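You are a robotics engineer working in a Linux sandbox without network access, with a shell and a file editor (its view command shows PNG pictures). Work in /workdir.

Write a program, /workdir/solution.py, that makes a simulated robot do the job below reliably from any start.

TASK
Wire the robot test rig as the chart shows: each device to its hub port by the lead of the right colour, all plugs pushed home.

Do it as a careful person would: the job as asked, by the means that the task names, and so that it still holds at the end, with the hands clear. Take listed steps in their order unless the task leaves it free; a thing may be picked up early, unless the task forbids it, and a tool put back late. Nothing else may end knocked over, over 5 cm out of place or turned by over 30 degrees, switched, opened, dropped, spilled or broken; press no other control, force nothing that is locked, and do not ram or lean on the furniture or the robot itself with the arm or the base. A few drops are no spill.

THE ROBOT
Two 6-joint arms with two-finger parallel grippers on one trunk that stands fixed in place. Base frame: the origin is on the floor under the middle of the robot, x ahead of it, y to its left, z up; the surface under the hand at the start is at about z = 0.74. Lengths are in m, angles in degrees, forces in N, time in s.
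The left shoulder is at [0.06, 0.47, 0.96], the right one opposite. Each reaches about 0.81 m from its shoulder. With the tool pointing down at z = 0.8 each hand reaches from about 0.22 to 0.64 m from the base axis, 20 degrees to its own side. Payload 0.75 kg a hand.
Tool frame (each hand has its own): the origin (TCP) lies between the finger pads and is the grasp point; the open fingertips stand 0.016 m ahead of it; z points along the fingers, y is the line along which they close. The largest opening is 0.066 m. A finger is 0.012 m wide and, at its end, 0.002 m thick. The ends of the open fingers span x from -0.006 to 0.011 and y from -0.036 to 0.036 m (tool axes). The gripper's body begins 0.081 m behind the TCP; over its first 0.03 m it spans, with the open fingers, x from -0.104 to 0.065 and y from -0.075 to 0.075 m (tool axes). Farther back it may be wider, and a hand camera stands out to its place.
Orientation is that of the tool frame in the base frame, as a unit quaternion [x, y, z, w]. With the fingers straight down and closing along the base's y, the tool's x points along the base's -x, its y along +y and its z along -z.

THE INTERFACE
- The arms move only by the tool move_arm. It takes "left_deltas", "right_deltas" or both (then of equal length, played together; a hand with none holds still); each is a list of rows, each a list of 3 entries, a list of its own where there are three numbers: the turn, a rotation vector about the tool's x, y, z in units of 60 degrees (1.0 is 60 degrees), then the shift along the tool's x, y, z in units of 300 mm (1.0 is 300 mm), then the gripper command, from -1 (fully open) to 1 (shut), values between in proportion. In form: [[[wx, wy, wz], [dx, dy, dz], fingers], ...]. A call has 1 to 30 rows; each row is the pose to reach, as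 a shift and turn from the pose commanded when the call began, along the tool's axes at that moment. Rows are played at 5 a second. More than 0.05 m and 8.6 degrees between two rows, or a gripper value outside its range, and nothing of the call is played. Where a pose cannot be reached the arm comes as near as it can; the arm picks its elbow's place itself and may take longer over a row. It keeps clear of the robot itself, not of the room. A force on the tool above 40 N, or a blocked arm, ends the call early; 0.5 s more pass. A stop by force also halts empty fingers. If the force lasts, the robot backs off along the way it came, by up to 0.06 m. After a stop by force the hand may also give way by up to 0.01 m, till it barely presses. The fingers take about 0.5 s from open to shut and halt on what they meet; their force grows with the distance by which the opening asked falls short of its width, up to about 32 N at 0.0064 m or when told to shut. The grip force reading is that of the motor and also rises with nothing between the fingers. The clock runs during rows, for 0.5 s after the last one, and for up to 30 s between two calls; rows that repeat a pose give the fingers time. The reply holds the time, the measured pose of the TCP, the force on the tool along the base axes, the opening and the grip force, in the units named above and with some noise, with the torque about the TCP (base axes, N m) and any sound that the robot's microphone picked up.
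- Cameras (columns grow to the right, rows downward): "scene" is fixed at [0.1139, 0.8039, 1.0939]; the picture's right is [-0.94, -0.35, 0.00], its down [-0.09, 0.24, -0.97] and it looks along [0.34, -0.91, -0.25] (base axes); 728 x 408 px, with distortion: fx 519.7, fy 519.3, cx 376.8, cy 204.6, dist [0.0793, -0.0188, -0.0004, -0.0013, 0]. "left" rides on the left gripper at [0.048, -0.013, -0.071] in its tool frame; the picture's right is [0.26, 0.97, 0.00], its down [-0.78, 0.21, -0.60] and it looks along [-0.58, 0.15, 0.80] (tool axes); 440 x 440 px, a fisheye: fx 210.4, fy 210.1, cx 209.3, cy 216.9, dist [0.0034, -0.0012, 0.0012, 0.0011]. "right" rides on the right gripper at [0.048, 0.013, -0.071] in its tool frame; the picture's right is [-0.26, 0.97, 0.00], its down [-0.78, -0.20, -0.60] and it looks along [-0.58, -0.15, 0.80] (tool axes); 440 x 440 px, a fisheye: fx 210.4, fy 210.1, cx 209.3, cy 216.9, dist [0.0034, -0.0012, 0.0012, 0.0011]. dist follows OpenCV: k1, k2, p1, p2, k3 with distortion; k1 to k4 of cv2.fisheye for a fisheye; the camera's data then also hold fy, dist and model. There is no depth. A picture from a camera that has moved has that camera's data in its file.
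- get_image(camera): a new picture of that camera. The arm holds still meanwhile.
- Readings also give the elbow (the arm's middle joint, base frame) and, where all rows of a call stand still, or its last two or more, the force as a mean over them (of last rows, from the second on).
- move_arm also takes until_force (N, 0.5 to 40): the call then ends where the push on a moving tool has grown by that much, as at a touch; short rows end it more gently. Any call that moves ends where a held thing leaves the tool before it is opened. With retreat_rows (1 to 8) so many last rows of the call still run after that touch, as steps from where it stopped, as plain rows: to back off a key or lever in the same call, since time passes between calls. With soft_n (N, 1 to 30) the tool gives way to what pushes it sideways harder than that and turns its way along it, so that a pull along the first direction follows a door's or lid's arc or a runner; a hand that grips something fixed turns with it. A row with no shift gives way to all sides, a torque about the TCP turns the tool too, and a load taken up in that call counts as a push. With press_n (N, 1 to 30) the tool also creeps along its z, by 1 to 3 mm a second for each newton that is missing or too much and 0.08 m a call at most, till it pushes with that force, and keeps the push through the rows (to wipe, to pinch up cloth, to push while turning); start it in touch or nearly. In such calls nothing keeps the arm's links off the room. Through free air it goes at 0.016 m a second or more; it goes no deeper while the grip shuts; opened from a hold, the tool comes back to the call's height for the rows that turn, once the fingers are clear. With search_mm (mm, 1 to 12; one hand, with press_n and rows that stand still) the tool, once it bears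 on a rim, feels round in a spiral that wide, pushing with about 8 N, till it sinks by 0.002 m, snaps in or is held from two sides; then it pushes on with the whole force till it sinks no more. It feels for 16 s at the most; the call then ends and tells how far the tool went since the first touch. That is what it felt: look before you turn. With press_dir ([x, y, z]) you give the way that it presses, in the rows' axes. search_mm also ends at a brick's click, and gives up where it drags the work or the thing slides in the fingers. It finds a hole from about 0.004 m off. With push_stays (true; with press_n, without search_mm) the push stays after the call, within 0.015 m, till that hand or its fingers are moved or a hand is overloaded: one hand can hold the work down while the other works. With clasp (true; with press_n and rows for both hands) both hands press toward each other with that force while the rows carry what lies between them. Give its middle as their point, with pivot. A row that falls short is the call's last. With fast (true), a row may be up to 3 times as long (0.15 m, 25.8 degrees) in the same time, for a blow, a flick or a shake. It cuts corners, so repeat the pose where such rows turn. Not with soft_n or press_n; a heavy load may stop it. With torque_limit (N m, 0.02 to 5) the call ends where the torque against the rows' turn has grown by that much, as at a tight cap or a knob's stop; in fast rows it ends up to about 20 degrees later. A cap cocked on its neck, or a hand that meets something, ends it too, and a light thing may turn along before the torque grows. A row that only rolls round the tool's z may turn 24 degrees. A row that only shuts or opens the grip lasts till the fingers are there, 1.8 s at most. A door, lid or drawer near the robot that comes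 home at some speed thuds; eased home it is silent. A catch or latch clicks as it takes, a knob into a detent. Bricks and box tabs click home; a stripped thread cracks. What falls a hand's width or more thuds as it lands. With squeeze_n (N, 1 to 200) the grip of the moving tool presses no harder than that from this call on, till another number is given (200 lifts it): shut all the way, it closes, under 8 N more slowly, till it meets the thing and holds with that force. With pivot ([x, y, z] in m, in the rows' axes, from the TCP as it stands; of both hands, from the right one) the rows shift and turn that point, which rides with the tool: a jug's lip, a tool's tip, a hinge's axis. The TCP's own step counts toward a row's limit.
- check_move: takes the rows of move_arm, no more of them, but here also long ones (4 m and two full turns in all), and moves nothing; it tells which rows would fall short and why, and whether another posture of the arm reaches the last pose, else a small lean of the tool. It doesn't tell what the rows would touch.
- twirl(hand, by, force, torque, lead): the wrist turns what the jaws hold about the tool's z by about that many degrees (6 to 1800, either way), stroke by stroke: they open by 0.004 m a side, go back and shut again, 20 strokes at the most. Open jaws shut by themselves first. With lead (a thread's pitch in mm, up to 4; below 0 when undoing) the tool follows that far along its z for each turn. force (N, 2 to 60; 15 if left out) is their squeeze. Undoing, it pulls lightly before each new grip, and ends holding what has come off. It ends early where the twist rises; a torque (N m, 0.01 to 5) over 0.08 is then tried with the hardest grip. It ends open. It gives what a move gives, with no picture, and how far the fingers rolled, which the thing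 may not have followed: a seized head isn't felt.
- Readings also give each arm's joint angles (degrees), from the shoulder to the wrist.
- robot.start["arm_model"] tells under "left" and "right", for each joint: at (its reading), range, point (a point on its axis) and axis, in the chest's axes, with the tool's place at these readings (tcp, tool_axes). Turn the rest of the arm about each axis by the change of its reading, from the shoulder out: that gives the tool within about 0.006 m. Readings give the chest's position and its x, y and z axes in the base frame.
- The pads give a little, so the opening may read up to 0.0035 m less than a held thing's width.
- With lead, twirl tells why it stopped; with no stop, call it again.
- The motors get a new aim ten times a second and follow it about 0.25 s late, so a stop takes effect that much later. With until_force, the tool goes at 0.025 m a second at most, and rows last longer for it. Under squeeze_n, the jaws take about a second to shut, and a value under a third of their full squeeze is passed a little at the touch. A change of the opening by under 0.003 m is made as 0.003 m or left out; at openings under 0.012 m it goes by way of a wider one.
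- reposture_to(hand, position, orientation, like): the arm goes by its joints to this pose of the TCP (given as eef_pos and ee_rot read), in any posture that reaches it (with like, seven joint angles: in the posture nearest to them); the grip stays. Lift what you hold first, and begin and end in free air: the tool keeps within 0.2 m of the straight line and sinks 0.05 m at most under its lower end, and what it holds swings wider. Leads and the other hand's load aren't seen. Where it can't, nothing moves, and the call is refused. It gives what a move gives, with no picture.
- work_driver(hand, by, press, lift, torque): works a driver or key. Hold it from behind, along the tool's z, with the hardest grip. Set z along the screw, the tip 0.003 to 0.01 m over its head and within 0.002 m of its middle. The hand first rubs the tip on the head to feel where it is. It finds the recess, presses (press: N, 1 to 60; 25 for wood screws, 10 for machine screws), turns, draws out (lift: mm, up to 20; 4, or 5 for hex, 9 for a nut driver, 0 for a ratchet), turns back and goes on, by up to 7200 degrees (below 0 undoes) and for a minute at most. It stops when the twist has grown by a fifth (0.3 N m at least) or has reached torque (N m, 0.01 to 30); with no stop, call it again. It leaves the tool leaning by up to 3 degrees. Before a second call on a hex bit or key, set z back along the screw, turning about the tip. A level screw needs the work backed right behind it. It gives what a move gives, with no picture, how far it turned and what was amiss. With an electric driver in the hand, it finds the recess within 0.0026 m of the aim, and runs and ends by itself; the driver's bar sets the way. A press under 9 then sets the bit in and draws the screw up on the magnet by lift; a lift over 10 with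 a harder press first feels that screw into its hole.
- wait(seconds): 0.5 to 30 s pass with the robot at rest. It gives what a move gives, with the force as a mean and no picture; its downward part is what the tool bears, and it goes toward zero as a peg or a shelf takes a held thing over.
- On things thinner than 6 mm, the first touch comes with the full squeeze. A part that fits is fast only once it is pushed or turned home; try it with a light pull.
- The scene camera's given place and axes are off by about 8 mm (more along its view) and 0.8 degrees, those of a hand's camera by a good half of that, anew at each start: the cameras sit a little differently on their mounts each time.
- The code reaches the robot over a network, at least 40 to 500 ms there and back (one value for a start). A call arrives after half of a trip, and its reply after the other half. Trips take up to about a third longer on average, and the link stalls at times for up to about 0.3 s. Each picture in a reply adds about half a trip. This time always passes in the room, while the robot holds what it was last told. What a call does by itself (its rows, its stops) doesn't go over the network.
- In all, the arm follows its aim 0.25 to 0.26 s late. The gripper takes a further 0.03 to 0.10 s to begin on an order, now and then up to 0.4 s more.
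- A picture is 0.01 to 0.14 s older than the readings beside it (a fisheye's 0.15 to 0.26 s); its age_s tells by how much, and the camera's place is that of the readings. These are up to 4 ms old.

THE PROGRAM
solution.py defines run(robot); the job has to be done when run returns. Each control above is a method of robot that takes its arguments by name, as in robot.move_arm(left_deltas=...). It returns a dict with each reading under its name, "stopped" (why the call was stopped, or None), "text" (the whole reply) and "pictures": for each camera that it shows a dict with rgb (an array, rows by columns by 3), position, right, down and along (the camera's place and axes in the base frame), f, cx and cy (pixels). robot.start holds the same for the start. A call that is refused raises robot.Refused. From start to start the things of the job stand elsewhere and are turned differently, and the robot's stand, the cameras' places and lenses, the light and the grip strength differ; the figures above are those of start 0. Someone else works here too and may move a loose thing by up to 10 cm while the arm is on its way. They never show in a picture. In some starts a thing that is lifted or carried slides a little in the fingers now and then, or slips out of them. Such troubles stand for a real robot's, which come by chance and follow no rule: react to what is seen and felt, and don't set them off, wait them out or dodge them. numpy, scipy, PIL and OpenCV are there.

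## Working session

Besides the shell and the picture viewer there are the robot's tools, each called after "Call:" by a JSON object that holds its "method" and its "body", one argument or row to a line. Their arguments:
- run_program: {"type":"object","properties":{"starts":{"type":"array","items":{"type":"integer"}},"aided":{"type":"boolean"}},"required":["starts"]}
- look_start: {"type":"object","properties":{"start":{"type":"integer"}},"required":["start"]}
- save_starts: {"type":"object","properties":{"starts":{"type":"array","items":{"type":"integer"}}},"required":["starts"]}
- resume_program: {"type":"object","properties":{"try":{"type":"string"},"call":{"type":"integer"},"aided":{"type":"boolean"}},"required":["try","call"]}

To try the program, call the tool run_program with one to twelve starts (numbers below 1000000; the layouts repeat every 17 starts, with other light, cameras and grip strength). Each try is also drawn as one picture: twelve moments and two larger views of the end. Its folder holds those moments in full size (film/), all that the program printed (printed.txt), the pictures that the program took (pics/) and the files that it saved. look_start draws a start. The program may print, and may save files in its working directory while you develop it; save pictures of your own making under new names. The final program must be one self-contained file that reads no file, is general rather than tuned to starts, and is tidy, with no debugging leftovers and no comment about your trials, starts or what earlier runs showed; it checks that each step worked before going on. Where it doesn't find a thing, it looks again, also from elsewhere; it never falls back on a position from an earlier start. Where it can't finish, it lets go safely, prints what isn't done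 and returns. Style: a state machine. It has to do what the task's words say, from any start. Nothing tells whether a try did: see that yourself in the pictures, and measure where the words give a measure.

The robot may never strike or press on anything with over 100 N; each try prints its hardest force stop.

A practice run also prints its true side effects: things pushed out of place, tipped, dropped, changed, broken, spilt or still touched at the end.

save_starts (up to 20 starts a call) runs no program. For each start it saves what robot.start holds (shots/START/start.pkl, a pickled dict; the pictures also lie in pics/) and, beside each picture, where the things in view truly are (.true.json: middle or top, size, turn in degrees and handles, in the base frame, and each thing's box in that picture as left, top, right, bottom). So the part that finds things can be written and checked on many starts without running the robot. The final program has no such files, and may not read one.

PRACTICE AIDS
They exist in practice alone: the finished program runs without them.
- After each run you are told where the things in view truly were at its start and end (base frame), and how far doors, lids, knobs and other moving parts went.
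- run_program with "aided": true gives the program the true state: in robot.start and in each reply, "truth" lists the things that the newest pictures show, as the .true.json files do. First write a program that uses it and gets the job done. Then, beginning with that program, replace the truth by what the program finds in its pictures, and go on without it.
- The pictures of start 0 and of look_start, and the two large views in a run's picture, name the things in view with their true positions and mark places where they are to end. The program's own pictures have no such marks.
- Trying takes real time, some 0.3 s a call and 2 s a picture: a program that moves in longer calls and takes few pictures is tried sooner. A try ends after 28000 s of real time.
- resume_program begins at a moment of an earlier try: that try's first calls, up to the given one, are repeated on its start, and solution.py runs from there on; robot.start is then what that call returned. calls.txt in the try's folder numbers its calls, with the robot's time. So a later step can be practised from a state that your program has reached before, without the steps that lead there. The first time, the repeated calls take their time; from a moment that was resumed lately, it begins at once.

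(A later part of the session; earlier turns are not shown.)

Call:
{"method": "run_program", "body": {
  "starts": [0],
  "aided": true
}}

```text
start 0: the program ran to its end; ended at 480 s after 297 calls; force stops 1, the hardest at 45 N; side effects: none; picture: runs/015_start0/film.png
truly, at the start (base frame, m): red lead middle [0.261, 0.168, 0.744]; red plug middle [0.342, 0.242, 0.747], turned -62.0 degrees; red plug middle [0.367, 0.186, 0.747], turned -65.0 degrees; yellow lead middle [0.331, 0.235, 0.743]; yellow plug middle [0.414, 0.305, 0.747], turned -66.0 degrees; yellow plug middle [0.439, 0.249, 0.747], turned -67.0 degrees; white lead middle [0.261, 0.042, 0.744]; white plug middle [0.345, 0.111, 0.747], turned -66.0 degrees; white plug middle [0.372, 0.056, 0.747], turned -70.0 degrees; orange lead middle [0.261, -0.036, 0.743]; orange plug middle [0.371, -0.054, 0.747], turned -116.0 degrees; orange plug middle [0.344, -0.11, 0.747], turned -116.0 degrees; blue lead middle [0.284, -0.368, 0.743]; blue plug middle [0.374, -0.307, 0.747], turned -73.0 degrees; blue plug middle [0.393, -0.367, 0.747], turned -73.0 degrees; black lead middle [0.28, -0.184, 0.743]
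truly, at the end (base frame, m): red lead middle [0.392, 0.218, 0.76]; red plug middle [0.475, 0.335, 0.778], turned -90.0 degrees; red plug middle [0.475, 0.1, 0.778], turned -91.0 degrees; yellow lead middle [0.383, 0.157, 0.76]; yellow plug middle [0.475, 0.255, 0.778], turned -89.0 degrees; yellow plug middle [0.475, 0.06, 0.778], turned -90.0 degrees; white lead middle [0.412, 0.082, 0.77]; white plug middle [0.477, 0.175, 0.778], turned -90.0 degrees; white plug middle [0.477, 0.02, 0.778], turned -90.0 degrees; orange lead middle [0.378, -0.097, 0.759]; orange plug middle [0.477, -0.02, 0.778], turned -90.0 degrees; orange plug middle [0.477, -0.175, 0.778], turned -90.0 degrees; blue lead middle [0.382, -0.156, 0.762]; blue plug middle [0.475, -0.06, 0.778], turned -90.0 degrees; blue plug middle [0.474, -0.255, 0.778], turned -91.0 degrees; black lead middle [0.28, -0.184, 0.743]
4] [ 28.  13. 129.  -7.  26.  19.]
    hold True ( -0.6   0.0  -0.2 |  0.00 -0.04  0.00) -> (  0.5  -0.1  -0.2 | -0.08  0.05  0.20) 12.8
grasp [c241-248 p55] 
    hold True (  0.5  -0.1  -0.2 | -0.08  0.05  0.20) -> (  0.6  -0.2   0.1 | -0.07 -0.06  0.20) 12.8
carry [c248-250 p56] 
      tip [-9.5 -0.1 -0.2] [-1.2 -2.7  0.9] 12.8
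      tip [-6.5  1.4  0.6] [-5.5 -6.7  0.5] 12.8
      tip [-3.   0.3 -0.1] [-5.8 -7.2  0.1] 12.8
      tip [ 2.1  0.6 -0.3] [-10.  -6.   2.] 12.8
      tip [ 2.7  0.6 -0.4] [-12.5  -4.4   0.6] 12.8
enter [c250-255 p56] [ 2.7  0.6 -0.4]
      tip [ 4.7  0.7 -0.3] [-12.9  -2.9   1.9] 12.8
    ! 257 None snap [-16.6  -3.2  -1. ]
      tip [ 9.5  0.8 -0.5] [-16.6  -3.2  -1. ] 12.8
push [c255-257 p56] 
release [c257-262 p57] 
choose [c262-262 p57] blue -> 4 at [ 395.4 -313.9] -65
approach [c262-264 p58] right pitch 15 roll 0 cost 1 at [ 395.6 -313.8] -67
      off [-2.5 -2.3 -1.8] [ 32.  26. 115. -21.  47. 117.]
      off [2.  0.9 0.7] [ 32.  28. 114. -21.  45. 118.]
      off [-0.1  0.5  1.6] [ 32.  28. 115. -22.  44. 119.]
      off [-1.3  0.1 -0.4] [ 32.  29. 115. -22.  44. 119.]
      off [-0.2 -1.3 -2.7] [ 32.  22. 114. -19.  51. 115.]
    hold True (  0.3   0.0   0.7 |  0.00  0.02  0.00) -> ( -0.0   0.1   0.8 | -0.07  0.23  0.46) 13.0
grasp [c264-271 p59] 
    hold True ( -0.0   0.1   0.8 | -0.07  0.23  0.46) -> (  0.0   0.1   0.8 | -0.10  0.06  0.41) 12.8
carry [c271-273 p60] 
      tip [-10.3  -0.2  -0.2] [-4.  -3.   1.1] 12.8
      tip [-5.  -0.5  0. ] [-4.7 -2.7  0.1] 12.8
      tip [-4.2  0.4  0.5] [-4.3 -2.   1.2] 12.8
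      tip [1.9 0.2 0. ] [-13.   -4.4   4.4] 12.8
      tip [3.9 0.3 0.1] [-15.3  -3.7   2.9] 12.8
enter [c273-278 p60] [3.9 0.3 0.1]
    ! 279 None snap [-13.9  -2.7   1.8]
      tip [ 7.8  0.2 -0.1] [-13.9  -2.7   1.8] 12.8
push [c278-279 p60] 
release [c279-284 p61] 
choose [c284-284 p61] black -> 5 at [ 390.  -214.1] -1
approach [c284-286 p62] right pitch 15 roll 0 cost 1 at [ 390.  -214.1] -1
choose [c286-286 p62] black -> 5 at [ 391.1 -152.1] 0
approach [c286-288 p63] right pitch 15 roll 0 cost 1 at [ 391.1 -152.1] 0
choose [c288-288 p63] black -> 5 at [ 390.2 -214.5] -2
approach [c288-290 p64] right pitch 15 roll 0 cost 1 at [ 390.2 -214.5] -2
choose [c290-290 p64] black -> 5 at [ 390.2 -214.5] -2
search [c290-296 p67] 
choose [c296-296 p67] black -> 5 at [ 390.2 -214.5] -2
Not done: the black lead is not plugged in at both ends.
finish [c296-297 p67] 
filled [0, 1, 2, 3, 4, 6, 7, 8, 9, 10] real 239 s
```

```bash
cd /workdir; ls; ls dev dev/parts; wc -l dev/parts/*.py; ls runs | tail -5
```

```text
dev
pics
runs
shots
solution.py
start0
v
dev:
__pycache__
ba.py
ba0.pkl
ba1.pkl
ba2.py
build.sh
devjob.py
devlog.py
err1.py
exp1.py
explib.py
face.py
fing.py
fing2.py
fing3.py
fr.py
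geo.py
kin.py
lg.py
mont.py
parts
plugview.py
replay.py
rigs.pkl
show.py
sol.py
stiff.py
t_cal.py
t_col.py
t_fric.py
t_fric2.py
t_hand.py
t_plug.py
t_search.py
t_stiff.py
v8.pkl

dev/parts:
a_geometry.py
b_rig.py
b_zplug.py
c_arm.py
d_job.py
  228 dev/parts/a_geometry.py
  152 dev/parts/b_rig.py
  160 dev/parts/b_zplug.py
  331 dev/parts/c_arm.py
  323 dev/parts/d_job.py
 1194 total
011_start0
012_start0
013_start0
014_start0
015_start0
```

```bash
cd /workdir/dev; cat parts/a_geometry.py parts/b_rig.py
```

```text
"""Wire the test rig as its chart shows, with the hand cameras guiding both arms.

Poses are 4x4 matrices, lengths metres. The rig frame has its origin on the table under the middle
of the hub's front face, x into the rig, y to the left and z up. A plug's frame has its origin in
the middle of the plug's body and x towards its tip.
"""
import collections
import itertools
from dataclasses import dataclass

import cv2
import numpy as np
from scipy.spatial.transform import Rotation

MM = 1e-3
DEG = np.pi / 180
TABLE_Z = 0.74
SIDES = {"left": 1, "right": -1}


# ---------------------------------------------------------------------------------- geometry

def pose(position=(0, 0, 0), turn=(0, 0, 0)):
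    """The pose with that position and rotation vector."""
    out = np.eye(4)
    out[:3, :3] = cv2.Rodrigues(np.asarray(turn, float))[0]
    out[:3, 3] = position
    return out


def from_six(six):
    return pose(six[:3], six[3:])


def to_six(frame):
    return np.r_[frame[:3, 3], Rotation.from_matrix(frame[:3, :3]).as_rotvec()]


def inv(frame):
    out = np.eye(4)
    out[:3, :3] = frame[:3, :3].T
    out[:3, 3] = -out[:3, :3] @ frame[:3, 3]
    return out


def apply(frame, points):
    return np.asarray(points, float) @ frame[:3, :3].T + frame[:3, 3]


def turn_about(point, turn):
    out = pose(turn=turn)
    out[:3, 3] = point - out[:3, :3] @ point
    return out


def shifted(frame, shift):
    return pose(shift) @ frame


def distance(first, second):
    return np.linalg.norm(first[:3, 3] - second[:3, 3])


def heading(frame):
    return np.arctan2(frame[1, 0], frame[0, 0])


def wrap(angle):
    return (angle + np.pi) % (2 * np.pi) - np.pi


def unit(vectors):
    return vectors / (np.linalg.norm(vectors, axis=-1, keepdims=True) + 1e-12)


def ramp(value, zero, one):
    return np.clip((value - zero) / (one - zero), 0, 1)


def spread(shift, turn):
    """The covariance of a pose with these standard deviations."""
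    return np.diag(np.r_[np.broadcast_to(shift, 3), np.broadcast_to(turn, 3)] ** 2)


def first_hit(boxes, origin, rays):
    """For each ray: the distance to the nearest box (low and high corner), its index and the face's axis."""
    with np.errstate(divide="ignore", invalid="ignore"):
        low, high = (boxes[:, None, :3] - origin) / rays, (boxes[:, None, 3:] - origin) / rays
    enter = np.minimum(low, high)
    near, far = enter.max(-1), np.maximum(low, high).min(-1)
    near = np.where((near < far) & (near > 0), near, np.inf)
    box, ray = near.argmin(0), np.arange(len(rays))
    return near[box, ray], box, enter[box, ray].argmax(-1)


# ---------------------------------------------------------------------------------- pictures

TABLE_RGB = np.array([150.0, 178.0, 148.0])


def tint(rgb):
    """Colours in a space where hue counts fully and brightness less."""
    log = np.log(np.asarray(rgb, np.float32) + 12)
    return log - 0.6 * log.mean(-1, keepdims=True)


def sample(image, pixels, mode=cv2.INTER_LINEAR):
    """The image's values at an array of (column, row) places."""
    shape = pixels.shape[:-1] + image.shape[2:]
    if pixels.size == 0:
        return np.zeros(shape, image.dtype)
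    flat = pixels.reshape(-1, 2).astype(np.float32)
    grid = np.pad(flat, ((0, -len(flat) % 512), (0, 0))).reshape(-1, 512, 2)
    return cv2.remap(image, grid, None, mode).reshape(grid.size // 2, -1)[:len(flat)].reshape(shape)


class Picture:
    """A colour-balanced picture with its lens and the camera pose that the robot read."""

    def __init__(self, data):
        self.focal = np.array([data["f"], data.get("fy", data["f"])])
        self.centre = np.array([data["cx"], data["cy"]])
        self.dist = np.r_[data.get("dist", []), np.zeros(5)]
        self.fisheye = data.get("model") == "fisheye"
        axes = np.array([data["right"], data["down"], data["along"]]).T
        self.read = pose(data["position"], Rotation.from_matrix(axes).as_rotvec())
        self.pose = self.read
        self.rgb = self.balanced(np.asarray(data["rgb"], np.float32))
        self.clear = np.full(self.rgb.shape[:2], 2, np.uint8)

    @staticmethod
    def balanced(rgb):
        """Scales the channels so that the table, the commonest pale green, gets its usual colour."""
        colours = cv2.blur(rgb, (3, 3))[::3, ::3].reshape(-1, 3)
        colours = colours[colours[:, 1] > 70]
        hue = np.log((colours[:, [0, 2]] + 1) / (colours[:, 1:2] + 1))
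        likely = (hue.mean(1) < -0.09) & (hue.min(1) > -0.5) & (hue[:, 0] < -0.03)
        if likely.sum() < 100:
            return rgb
        table = colours[likely & (np.linalg.norm(hue - np.median(hue[likely], axis=0), axis=1) < 0.08)]
        if len(table) < 50:
            return rgb
        table = table[table[:, 1] >= np.percentile(table[:, 1], 40)]
        return (rgb * TABLE_RGB / np.median(table, axis=0)).astype(np.float32)

    def pixels(self, points):
        """Where points in the camera's frame show."""
        k = self.dist
        if self.fisheye:
            radius = np.hypot(points[..., 0], points[..., 1]) + 1e-12
            angle = np.arctan2(radius, points[..., 2])
            flat = points[..., :2] * (angle * np.polyval([k[3], k[2], k[1], k[0], 1], angle ** 2) / radius)[..., None]
        else:
            flat = np.clip(points[..., :2] / np.maximum(points[..., 2:], 1e-3), -1.2, 1.2)
            flat = flat * np.polyval([k[4], k[1], k[0], 1], (flat ** 2).sum(-1, keepdims=True))
        return flat * self.focal + self.centre

    def rays(self, pixels):
        """The fisheye's lines of sight through these pixels, in its frame."""
        flat, k = (pixels - self.centre) / self.focal, self.dist
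        angle = bent = np.linalg.norm(flat, axis=-1, keepdims=True) + 1e-12
        for _ in range(3):
            angle = bent / np.polyval([k[3], k[2], k[1], k[0], 1], angle ** 2)
        return np.concatenate([flat * np.sin(angle) / bent, np.cos(angle)], axis=-1)

    def project(self, points, frame):
        """Where points show whose frame stands at `frame` as seen from the camera."""
        return self.pixels(apply(frame, points))

    def shows(self, pixels, margin=True):
        """Whether pixels are in view: well clear of the hand, or without margin just clear of it."""
        return sample(self.clear, pixels, cv2.INTER_NEAREST) > int(margin)

    def normals(self, points, along, frame):
        """The pixels of points on edges, and the edges' normals in the picture."""
        pixels = self.project(points, frame)
        return pixels, unit(self.project(points + 1e-4 * along, frame) - pixels)[:, ::-1] * [1, -1]

    def find_edges(self, pixels, normals, reach, rate):
        """Seeks a step along each normal. `rate` tells how well the colours before and after it fit.

        Returns the places found and whether there was one.
        """
        offsets = np.arange(-reach - 2.5, reach + 2.51, 0.5)
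        lines = pixels[:, None] + offsets[:, None] * normals[:, None]
        aside = normals[:, None, ::-1] * [1, -1]
        profile = sum(sample(self.rgb, lines + step * aside) for step in (-1, 0, 1)) / 3
        slope = np.linalg.norm(profile[:, 7:-3] - profile[:, 3:-7], axis=-1)
        peak = np.zeros(slope.shape, bool)
        peak[:, 1:-1] = (slope[:, 1:-1] >= slope[:, :-2]) & (slope[:, 1:-1] > slope[:, 2:]) & (slope[:, 1:-1] > 7)
        offsets = offsets[5:-5]
        score = peak * rate(profile[:, :-10], profile[:, 10:]) * np.minimum(slope / 30, 1)
        score = score * np.exp(-0.5 * (offsets / reach) ** 2)
        row, best = np.arange(len(pixels)), np.clip(score.argmax(1), 1, len(offsets) - 2)
        before, top, after = (slope[row, best + step] for step in (-1, 0, 1))
        offset = offsets[best] + 0.25 * (before - after) / np.minimum(before - 2 * top + after, -1e-6)
        return pixels + offset[:, None] * normals, score[row, best] > 0.025


class Fit:
    """The pose of a model as seen from a camera, fitted to the picture from a guess of known covariance.

    `measure(frame, reach)` gives model points, the pixels and normals found for them, and a group
    number for each: the points of one group share a bias, so together they count little more than one.
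    """

    def __init__(self, picture, guess, covariance, measure, reaches):
        prior, self.frame = np.linalg.inv(covariance), guess
        for reach in reaches:
            self.points, self.pixels, normals, self.groups = measure(self.frame, reach)
            _, group, size = np.unique(self.groups, return_inverse=True, return_counts=True)
            trust = 1 / (0.3 ** 2 + 0.15 ** 2 * size[group])

            def misses(frame):
                return ((picture.project(self.points, frame) - self.pixels) * normals).sum(1)

            for scale in (reach / 2, reach / 3, reach / 4, reach / 4):
                miss = misses(self.frame)
                slopes = np.stack([(misses(self.frame @ from_six(step)) - miss) / 1e-6
                                   for step in 1e-6 * np.eye(6)], axis=1)
                weighed = slopes.T * trust / (1 + (miss / scale) ** 2) ** 2
                self.information = weighed @ slopes
                pull = weighed @ miss + prior @ to_six(inv(guess) @ self.frame)
                self.frame = self.frame @ from_six(-np.linalg.solve(self.information + prior, pull))
            self.misses = misses(self.frame)
        self.pull = weighed @ self.misses
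        self.agreeing = np.abs(self.misses) < 0.8
        self.covariance = np.linalg.inv(self.information + prior)


# ---------------------------------------------------------------------------------- the rig

SOCKET_Z = 38 * MM
DEVICE_Y = np.array([335, 255, 175, -175, -255, -335]) * MM
PORT_Y = np.array([100, 60, 20, -20, -60, -100]) * MM
SOCKET_Y = np.r_[DEVICE_Y, PORT_Y]
SOCKET_RADIUS = np.array([3, 3, 2, 2, 3, 3] * 2) * MM


class RigModel:
    """The board, the hub and the six devices as coloured boxes, with what stands on top of them."""

    BOXES = np.array([[0, -385 * MM, 0.3 * MM, 81 * MM, 385 * MM, 12.2 * MM],
                      [0, -124 * MM, 12.2 * MM, 62 * MM, 124 * MM, 70 * MM]]
                     + [[0, y - 31 * MM, 12.2 * MM, 62 * MM, y + 31 * MM, 64 * MM] for y in DEVICE_Y])
    COLOURS = np.array([(185, 135, 90), (105, 103, 112), (70, 170, 90), (150, 147, 160), (75, 130, 230),
                        (245, 215, 70), (150, 147, 160), (130, 80, 190)], float)
    SHADES = np.array([(0.45, 0.5, 0.4), (0.42, 0.42, 0.4), (1, 1, 1)])
    TOPPINGS = np.array([[dx * MM, y - dy * MM, 64 * MM, (62 - dx) * MM, y + dy * MM, (64 + height) * MM]
                         for y, (dx, dy, height) in zip(DEVICE_Y, [(3, 28, 18), (14, 17, 45), (12, 25, 26),
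                                                                   (14, 17, 25), (14, 17, 45), (16, 21, 28)])])
    TABLE, UNKNOWN = 3 * len(BOXES), -1

    def __init__(self):
        self.palette = tint(np.vstack([(self.COLOURS[:, None] * self.SHADES).reshape(-1, 3), TABLE_RGB, TABLE_RGB]))
        points, along, groups = [], [], []
        for group, (box, axis, corner) in enumerate(itertools.product(self.BOXES, range(3), range(4))):
            first, second = (axis + 1) % 3, (axis + 2) % 3
            for place in np.arange(box[axis] + 2.5 * MM, box[axis + 3] - 2 * MM, 3 * MM):
                point = np.zeros(3)
                point[[axis, first, second]] = place, box[first + 3 * (corner % 2)], box[second + 3 * (corner // 2)]
                points.append(point)
                along.append(np.eye(3)[axis])
                groups.append(group * 100 + int((place - box[axis]) / 0.07))
        self.points, self.along, self.groups = np.array(points), np.array(along), np.array(groups)

    def surfaces(self, picture, frame, pixels):
        """Which surface each pixel should show, and how far away a box is met."""
        camera = inv(frame)
        rays = picture.rays(pixels) @ camera[:3, :3].T
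        length, box, axis = first_hit(np.vstack([self.BOXES, self.TOPPINGS]), camera[:3, 3], rays)
        ground = camera[:3, 3] + rays * (camera[2, 3] / np.maximum(-rays[:, 2:], 1e-6))
        table = (ground[:, 0] < 0.09) | ((np.abs(ground[:, 1]) > 0.21) & (ground[:, 0] < 0.25))
        return np.where(np.isinf(length), np.where(table, self.TABLE, self.UNKNOWN),
                        np.where(box < len(self.BOXES), 3 * box + axis, self.UNKNOWN)), length

    def search(self, pictures):
        """The place on the table where the rig's colours best match the pictures."""
        points, colours = [], []
        for index, box in enumerate(self.BOXES[1:], 1):
            for y in np.arange(box[1] + 8 * MM, box[4], 15 * MM):
                points += [(0, y, 24 * MM), (0, y, 44 * MM), (8 * MM, y, box[5]), (-15 * MM, y, 0)]
                colours += [3 * index, 3 * index, 3 * index + 2, self.TABLE]
        points, colours = np.array(points), self.palette[colours]
        shifts = np.array(list(itertools.product(np.arange(0.38, 0.72, 0.008), np.arange(-0.24, 0.24, 0.008), [TABLE_Z])))
        tints = [tint(cv2.GaussianBlur(picture.rgb, (0, 0), 2)) for picture in pictures]
        best = (0, None)
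        for yaw in np.arange(-15, 16, 3) * DEG:
            world = apply(pose(turn=(0, 0, yaw)), points) + shifts[:, None]
            score = sum(np.exp(-((sample(image, picture.project(world, inv(picture.pose))) - colours) ** 2).sum(-1) / 0.1)
                        for picture, image in zip(pictures, tints)).mean(1)
            best = max(best, (score.max(), pose(shifts[score.argmax()], (0, 0, yaw))), key=lambda found: found[0])
        return best[1]

    def turn_onto(self, picture, frame):
        """Turns the camera till the rig's colours fall where the picture has them."""
        rows, columns = picture.clear.shape
        grid = np.stack(np.meshgrid(np.arange(0.0, columns, 5), np.arange(0.0, rows, 5)), axis=-1)
        surface = self.surfaces(picture, frame, grid.reshape(-1, 2))[0].reshape(grid.shape[:2])
        on_rig = (surface != self.UNKNOWN) & (surface != self.TABLE)
        used = (cv2.dilate(on_rig.astype(np.uint8), np.ones((7, 7))) > 0) & (surface != self.UNKNOWN)
        rays, colours = picture.rays(grid[used]), self.palette[surface[used]]
        image = tint(cv2.GaussianBlur(picture.rgb, (0, 0), 1.5))

        def match(turn):
            pixels = picture.project(rays, pose(turn=turn))
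            alike = np.exp(-((sample(image, pixels) - colours) ** 2).sum(-1) / 0.06)
            return np.where(picture.shows(pixels), alike, 0.3).sum()

        best = np.zeros(3)
        for step, count in ((2.4 * DEG, 5), (0.8 * DEG, 3)):
            turns = best + step * np.array(list(itertools.product(range(-count, count + 1), repeat=3)))
            best = max(turns, key=match)
        return pose(turn=best) @ frame

    def edges(self, picture, frame, reach):
        """The visible edges between surfaces of different colour, and where the picture has them."""
        used = np.flatnonzero(picture.shows(picture.project(self.points, frame)))
        pixels, normals = picture.normals(self.points[used], self.along[used], frame)
        (before, gap_before), (after, gap_after), (well_before, _), (well_after, _) = (
            self.surfaces(picture, frame, pixels + offset * normals) for offset in (-0.05, 0.05, -3.5, 3.5))
        length = np.linalg.norm(apply(frame, self.points[used]), axis=1)
        good = ((before == well_before) & (after == well_after) & (before != self.UNKNOWN) & (after != self.UNKNOWN)
                & (np.minimum(np.abs(gap_before - length), np.abs(gap_after - length)) < MM)
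                & (np.linalg.norm(self.palette[after] - self.palette[before], axis=1) > 0.15))
        used, pixels, normals = used[good], pixels[good], normals[good]
        expect_before, expect_after = self.palette[before[good], None], self.palette[after[good], None]

        def rate(rgb_before, rgb_after):
            seen_before, seen_after = tint(rgb_before), tint(rgb_after)
            step = seen_after - seen_before
            agree = (step * unit(expect_after - expect_before)).sum(-1) / (np.linalg.norm(step, axis=-1) + 0.03)
            off = np.linalg.norm(seen_before - expect_before, axis=-1) + np.linalg.norm(seen_after - expect_after, axis=-1)
            return (agree > 0.5) * agree * np.exp(-off / 0.6)

        found, seen = picture.find_edges(pixels, normals, reach, rate)
        return self.points[used][seen], found[seen], normals[seen], self.groups[used][seen]

    @staticmethod
    def hole(picture, frame, socket, reach):
        """The pixel of an empty socket's middle, or None where it doesn't show clearly."""
        middle, step = np.array([0, SOCKET_Y[socket], SOCKET_Z]), 0.2 * MM
        eye = inv(frame)[:3, 3] - middle
        grain = np.linalg.norm(eye) / picture.focal[0]
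        if grain > 0.9 * MM or -eye[0] < 0.3 * np.linalg.norm(eye):
            return None
        half, slack = int((SOCKET_RADIUS[socket] + 1.6 * MM) / step), int(reach * grain / step) + 2
        across = np.arange(-half - slack, half + slack + 1) * step
        pixels = picture.project(middle + np.stack(np.meshgrid([0], across, across, indexing="ij"), -1)[0], frame)
        if picture.shows(pixels[slack:-slack, slack:-slack]).mean() < 0.97:
            return None
        radius = np.hypot(*np.meshgrid(across[slack:-slack], across[slack:-slack])) - SOCKET_RADIUS[socket]
        template = np.select([radius < 0, radius < 0.9 * MM], [0.0, 1.0], 0.55 if socket >= len(DEVICE_Y) else 0.9)
        template = cv2.GaussianBlur(template.astype(np.float32), (0, 0), grain / step)
        grey = np.log(sample(picture.rgb, pixels, cv2.INTER_CUBIC).max(-1).clip(0) + 20)
        match = cv2.matchTemplate(grey, template, cv2.TM_CCOEFF_NORMED)
        row, column = np.unravel_index(match.argmax(), match.shape)
        if match.max() < 0.6 or min(row, column) == 0 or max(row, column) == 2 * slack:
            return None
        return pixels[row + half, column + half]

    def locate(self, picture, guess, covariance, empty):
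        """Fits the rig's pose, as seen from the camera, to its edges and to the `empty` sockets, or gives None."""
        def measure(frame, reach):
            found = [self.edges(picture, frame, reach)]
            for socket in empty if reach <= 3 else ():
                pixel = self.hole(picture, frame, socket, reach + 1)
                if pixel is not None:
                    found.append(([[0, SOCKET_Y[socket], SOCKET_Z]] * 16, [pixel] * 16, np.tile(np.eye(2), (8, 1)),
                                  -1 - 4 * socket - np.arange(16) % 4))
            return [np.concatenate(column) for column in zip(*found)]

        def agreeing(fit):
            return fit.agreeing.sum() * (fit.agreeing.sum() > max(30, 0.85 * len(fit.agreeing)))

        fits = [Fit(picture, guess, covariance, measure, (8, 5, 3, 2))]
        if np.trace(covariance[3:, 3:]) > (1.2 * DEG) ** 2 or not agreeing(fits[0]):
            fits.append(Fit(picture, self.turn_onto(picture, guess), covariance, measure, (12, 9, 7, 5, 3, 2)))
        best = max(fits, key=agreeing)
        return best if agreeing(best) else None
```

```bash
cd /workdir/dev; cat parts/b_zplug.py
```

```text
# ---------------------------------------------------------------------------------- the plugs

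class PlugModel:
    """The plug of one lead: a rounded box with a strain relief behind and a metal tip in front."""

    HALF, ROUND, TAIL = np.array([13, 7, 7]) * MM, 2 * MM, 25 * MM
    HUES = {"red": (2, 16), "orange": (30.5, 12.5), "yellow": (60, 17), "blue": (216, 22)}
    PINS = ("white", "orange")
    LYING = spread((4 * MM, 4 * MM, 0.5 * MM), (1.5 * DEG, 1.5 * DEG, 10 * DEG))
    HELD = spread((2 * MM, 0.3 * MM, 0.5 * MM), (0.3 * DEG, 0.7 * DEG, 0.4 * DEG))
    SEATED = spread((3 * MM, 0.7 * MM, 0.5 * MM), (8 * DEG, 1 * DEG, 1 * DEG))
    NEARBY = np.array([pose((x * MM, y * MM, 0), (0, 0, yaw * DEG))
                       for x in range(-8, 9, 2) for y in range(-4, 5, 2) for yaw in range(-15, 16, 6)])

    def __init__(self, colour):
        self.colour = colour
        self.length, self.radius = (14 * MM, 1.75 * MM) if colour in self.PINS else (10 * MM, 2.75 * MM)
        self.tip = np.array([self.HALF[0] + self.length, 0, 0])
        inner, rods = self.HALF - self.ROUND, []
        for axis, first, second in itertools.product(range(3), (-1, 1), (-1, 1)):
            ends = inner * np.roll([[-1, first, second], [1, first, second]], axis, axis=1)
            rods.append((ends, (self.ROUND, self.ROUND), 11 if axis == 0 else 8, False))
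        rods.append((np.outer([-14 * MM, MM - self.TAIL], [1, 0, 0]), (3.9 * MM, 2.8 * MM), 6, False))
        rods.append((np.outer([14 * MM, self.tip[0] - MM], [1, 0, 0]), (self.radius, self.radius), 7, True))
        rows = [(point, unit(ends[1] - ends[0]), sign * radius, metal, 2 * rod + (sign > 0))
                for rod, (ends, radii, count, metal) in enumerate(rods) for sign in (-1, 1)
                for point, radius in zip(np.linspace(*ends, count), np.linspace(*radii, count))]
        self.spine, self.along, self.offset, self.metal, self.groups = (np.array(column) for column in zip(*rows))

    def share(self, rgb):
        """How surely each colour is this lead's, from 0 to 1."""
        red, green, blue = np.moveaxis(rgb, -1, 0)
        value = rgb.max(-1)
        saturation = (value - rgb.min(-1)) / (value + 15)
        if self.colour in self.HUES:
            middle, half = self.HUES[self.colour]
            off = np.abs(wrap(np.arctan2(3 ** 0.5 * (green - blue), 2 * red - green - blue) - middle * DEG)) / DEG
            return ramp(off, half + 3, half - 3) * ramp(saturation, 0.17, 0.28)
        grey = ramp((green - (red + blue) / 2) / (green + 15), 0.125, 0.06) * ramp(saturation, 0.27, 0.17)
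        if self.colour == "white":
            return grey * ramp(value, 42, 62)
        return np.maximum(grey * ramp(value, 145, 110), ramp(value, 45, 32) * ramp(saturation, 0.35, 0.25))

    def gap(self, points):
        """How far points lie outside the plug."""
        body = np.linalg.norm(np.maximum(np.abs(points) - self.HALF + self.ROUND, 0), axis=-1) - self.ROUND
        x = points[..., 0]
        radius = np.where(x > 0, self.radius, np.interp(x, (-self.TAIL, -self.HALF[0]), (2.7 * MM, 4 * MM)))
        core = np.maximum(np.hypot(points[..., 1], points[..., 2]) - radius, np.maximum(x - self.tip[0], -self.TAIL - x))
        return np.minimum(body, core)

    def outline(self, frame):
        """The points of the silhouette as seen from the camera, the way out from each, and their numbers."""
        eye = inv(frame)[:3, 3]
        outward = unit(np.cross(self.along, self.spine - eye)) * np.sign(self.offset)[:, None]
        points = self.spine + outward * np.abs(self.offset)[:, None]
        beside = points + 0.3 * MM * outward
        rays = beside[:, None] + np.arange(-30, 31, 1.5)[:, None] * MM * unit(beside - eye)[:, None]
        free = np.flatnonzero(self.gap(rays).min(1) > 0)
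        return points[free], outward[free], free

    def edges(self, picture, frame, reach):
        """The silhouette's points and where the picture has them."""
        points, outward, used = self.outline(frame)
        pixels, normals = picture.normals(points, self.along[used], frame)
        normals = normals * np.sign(((picture.project(points + MM * outward, frame) - pixels) * normals).sum(1))[:, None]
        metal = self.metal[used, None]

        def rate(inside, outside):
            if self.colour == "black":
                coloured = self.share(inside) * ramp(outside[..., 1] - inside[..., 1], 5, 30)
            else:
                coloured = np.maximum(self.share(inside) - self.share(outside), 0)
            return np.where(metal, 0.3 * ramp(np.ptp(inside, axis=-1), 45, 25), coloured)

        found, seen = picture.find_edges(pixels, normals, reach, rate)
        seen &= picture.shows(found, margin=False) & (~metal[:, 0] | (reach <= 2))
        return points[seen], found[seen], normals[seen], self.groups[used][seen]

    def probes(self, frame):
        """Points that should show the plug's colour, and points round it that should not."""
        points, outward, used = self.outline(frame)
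        metal = self.metal[used]
        return (points - 1.5 * MM * outward)[~metal], np.vstack([(points + 2 * MM * outward)[~metal], points[metal]])

    def likeness(self, picture, inside, outside):
        """How much the picture looks like a plug (1 at best) at probes in the camera's frame, and how much of it shows."""
        inside, outside = picture.pixels(inside), picture.pixels(outside)
        shown, own, other = picture.shows(inside), *(self.share(sample(picture.rgb, pixels)) for pixels in (inside, outside))
        return (own * shown).sum(-1) / np.maximum(shown.sum(-1), 10) - (other * picture.shows(outside)).mean(-1), shown.mean(-1)

    def best_of(self, picture, frame, changes):
        """That one of the changed poses at which the picture looks most like a plug, and how much."""
        frames = frame @ changes
        inside, outside = (points @ frames[:, :3, :3].swapaxes(1, 2) + frames[:, None, :3, 3] for points in self.probes(frame))
        scores = self.likeness(picture, inside, outside)[0]
        return frames[scores.argmax()], scores.max()

    def fit(self, picture, guess, covariance, reaches=(4, 3, 2)):
        """Fits the plug's pose as seen from the camera. Returns the fit, or None where no such plug shows."""
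        fit = Fit(picture, guess, covariance, lambda frame, reach: self.edges(picture, frame, reach), reaches)
        probes = [apply(fit.frame, points) for points in self.probes(fit.frame)]
        fit.likeness, fit.shown = self.likeness(picture, *probes)
        inside, outside = (sample(picture.rgb, picture.pixels(points)) for points in probes)
        fit.light = inside.mean() > 0.8 * outside.mean()
        filled = self.share(inside)[picture.shows(picture.pixels(probes[0]))]
        return fit if fit.agreeing.sum() >= 10 and filled.sum() > 0.55 * len(filled) else None

    def missing(self, picture, frame):
        """Whether the picture shows the place of a plug at that pose well, and no such plug there."""
        shown = picture.shows(picture.project(self.probes(frame)[0], frame)).all()
        return shown and np.linalg.norm(frame[:3, 3]) < 0.28 and self.best_of(picture, frame, self.NEARBY)[1] < 0.3

    def cord(self, picture, frame):
        """How surely a cord leaves the plug's rear end, from 0 to 1."""
        turns, reaches = np.meshgrid(np.arange(-40, 41, 4) * DEG, np.array([7, 10, 13, 16]) * MM)
        points = np.stack([-self.TAIL - reaches * np.cos(turns), reaches * np.sin(turns), -0.15 * reaches], axis=-1)
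        pixels = picture.project(points, frame)
        return np.where(picture.shows(pixels), self.share(sample(picture.rgb, pixels)), 0.3).max(1).mean()

    def blobs(self, picture, rig):
        """The middles of the patches of this colour on the table that are too thick for a cord."""
        grain = 1.5 * MM
        ahead, aside = np.arange(0.15, 0.75, grain), np.arange(-0.3, 0.3, grain) + picture.pose[1, 3]
        ground = np.stack(np.meshgrid(ahead, aside, [rig[2, 3] + self.HALF[2]], indexing="ij"), axis=-1)[:, :, 0]
        pixels, local = picture.project(ground, inv(picture.pose)), apply(inv(rig), ground)
        free = picture.shows(pixels) & ((local[..., 0] < 0) | (np.abs(local[..., 1]) > 0.39))
        free &= np.linalg.norm(ground - picture.pose[:3, 3], axis=-1) < 1.6 * (picture.pose[2, 3] - rig[2, 3]) + 0.03
        own = (free & (self.share(sample(cv2.blur(picture.rgb, (3, 3)), pixels)) > 0.5)).astype(np.uint8)
        depth = cv2.distanceTransform(cv2.morphologyEx(own, cv2.MORPH_CLOSE, np.ones((3, 3))), cv2.DIST_L2, 5) * grain
        smooth = cv2.GaussianBlur(depth, (0, 0), 2)
        peaks = (smooth == cv2.dilate(smooth, np.ones((9, 9)))) & (depth > 5 * MM) & (depth < 17 * MM)
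        return ground[peaks][np.argsort(-smooth[peaks])[:8]]

    def on_table(self, picture, rig):
        """The fits of all such plugs that the picture shows lying before the rig, each with its `pose` in the room."""
        found = []
        for middle in self.blobs(picture, rig):
            trials = [self.best_of(picture, inv(picture.pose) @ pose(middle, (0, 0, yaw)), self.NEARBY)
                      for yaw in np.arange(0, 360, 30) * DEG]
            best = int(np.argmax([score for _, score in trials]))
            fits = [self.fit(picture, trials[turn % 12][0], self.LYING) for turn in (best, best + 6)]
            scores = [fit.likeness + 0.5 * self.cord(picture, fit.frame) if fit else 0.4 for fit in fits]
            fit = fits[int(np.argmax(scores))]
            if fit and fit.shown > 0.6 and fit.likeness > 0.5 and (self.colour in self.HUES or fit.light == (self.colour == "white")):
                fit.pose = picture.pose @ fit.frame
                fit.quality = fit.likeness * fit.shown * min(np.ptp(scores), 0.4) / np.linalg.norm(fit.frame[:3, 3])
                found.append(fit)
        return distinct(sorted(found, key=lambda fit: -fit.quality), 12 * MM)


def distinct(sightings, gap):
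    """The sightings without those that lie within the gap of an earlier one."""
    kept = []
    for sighting in sightings:
        if all(distance(sighting.pose, other.pose) > gap for other in kept):
            kept.append(sighting)
    return kept
```

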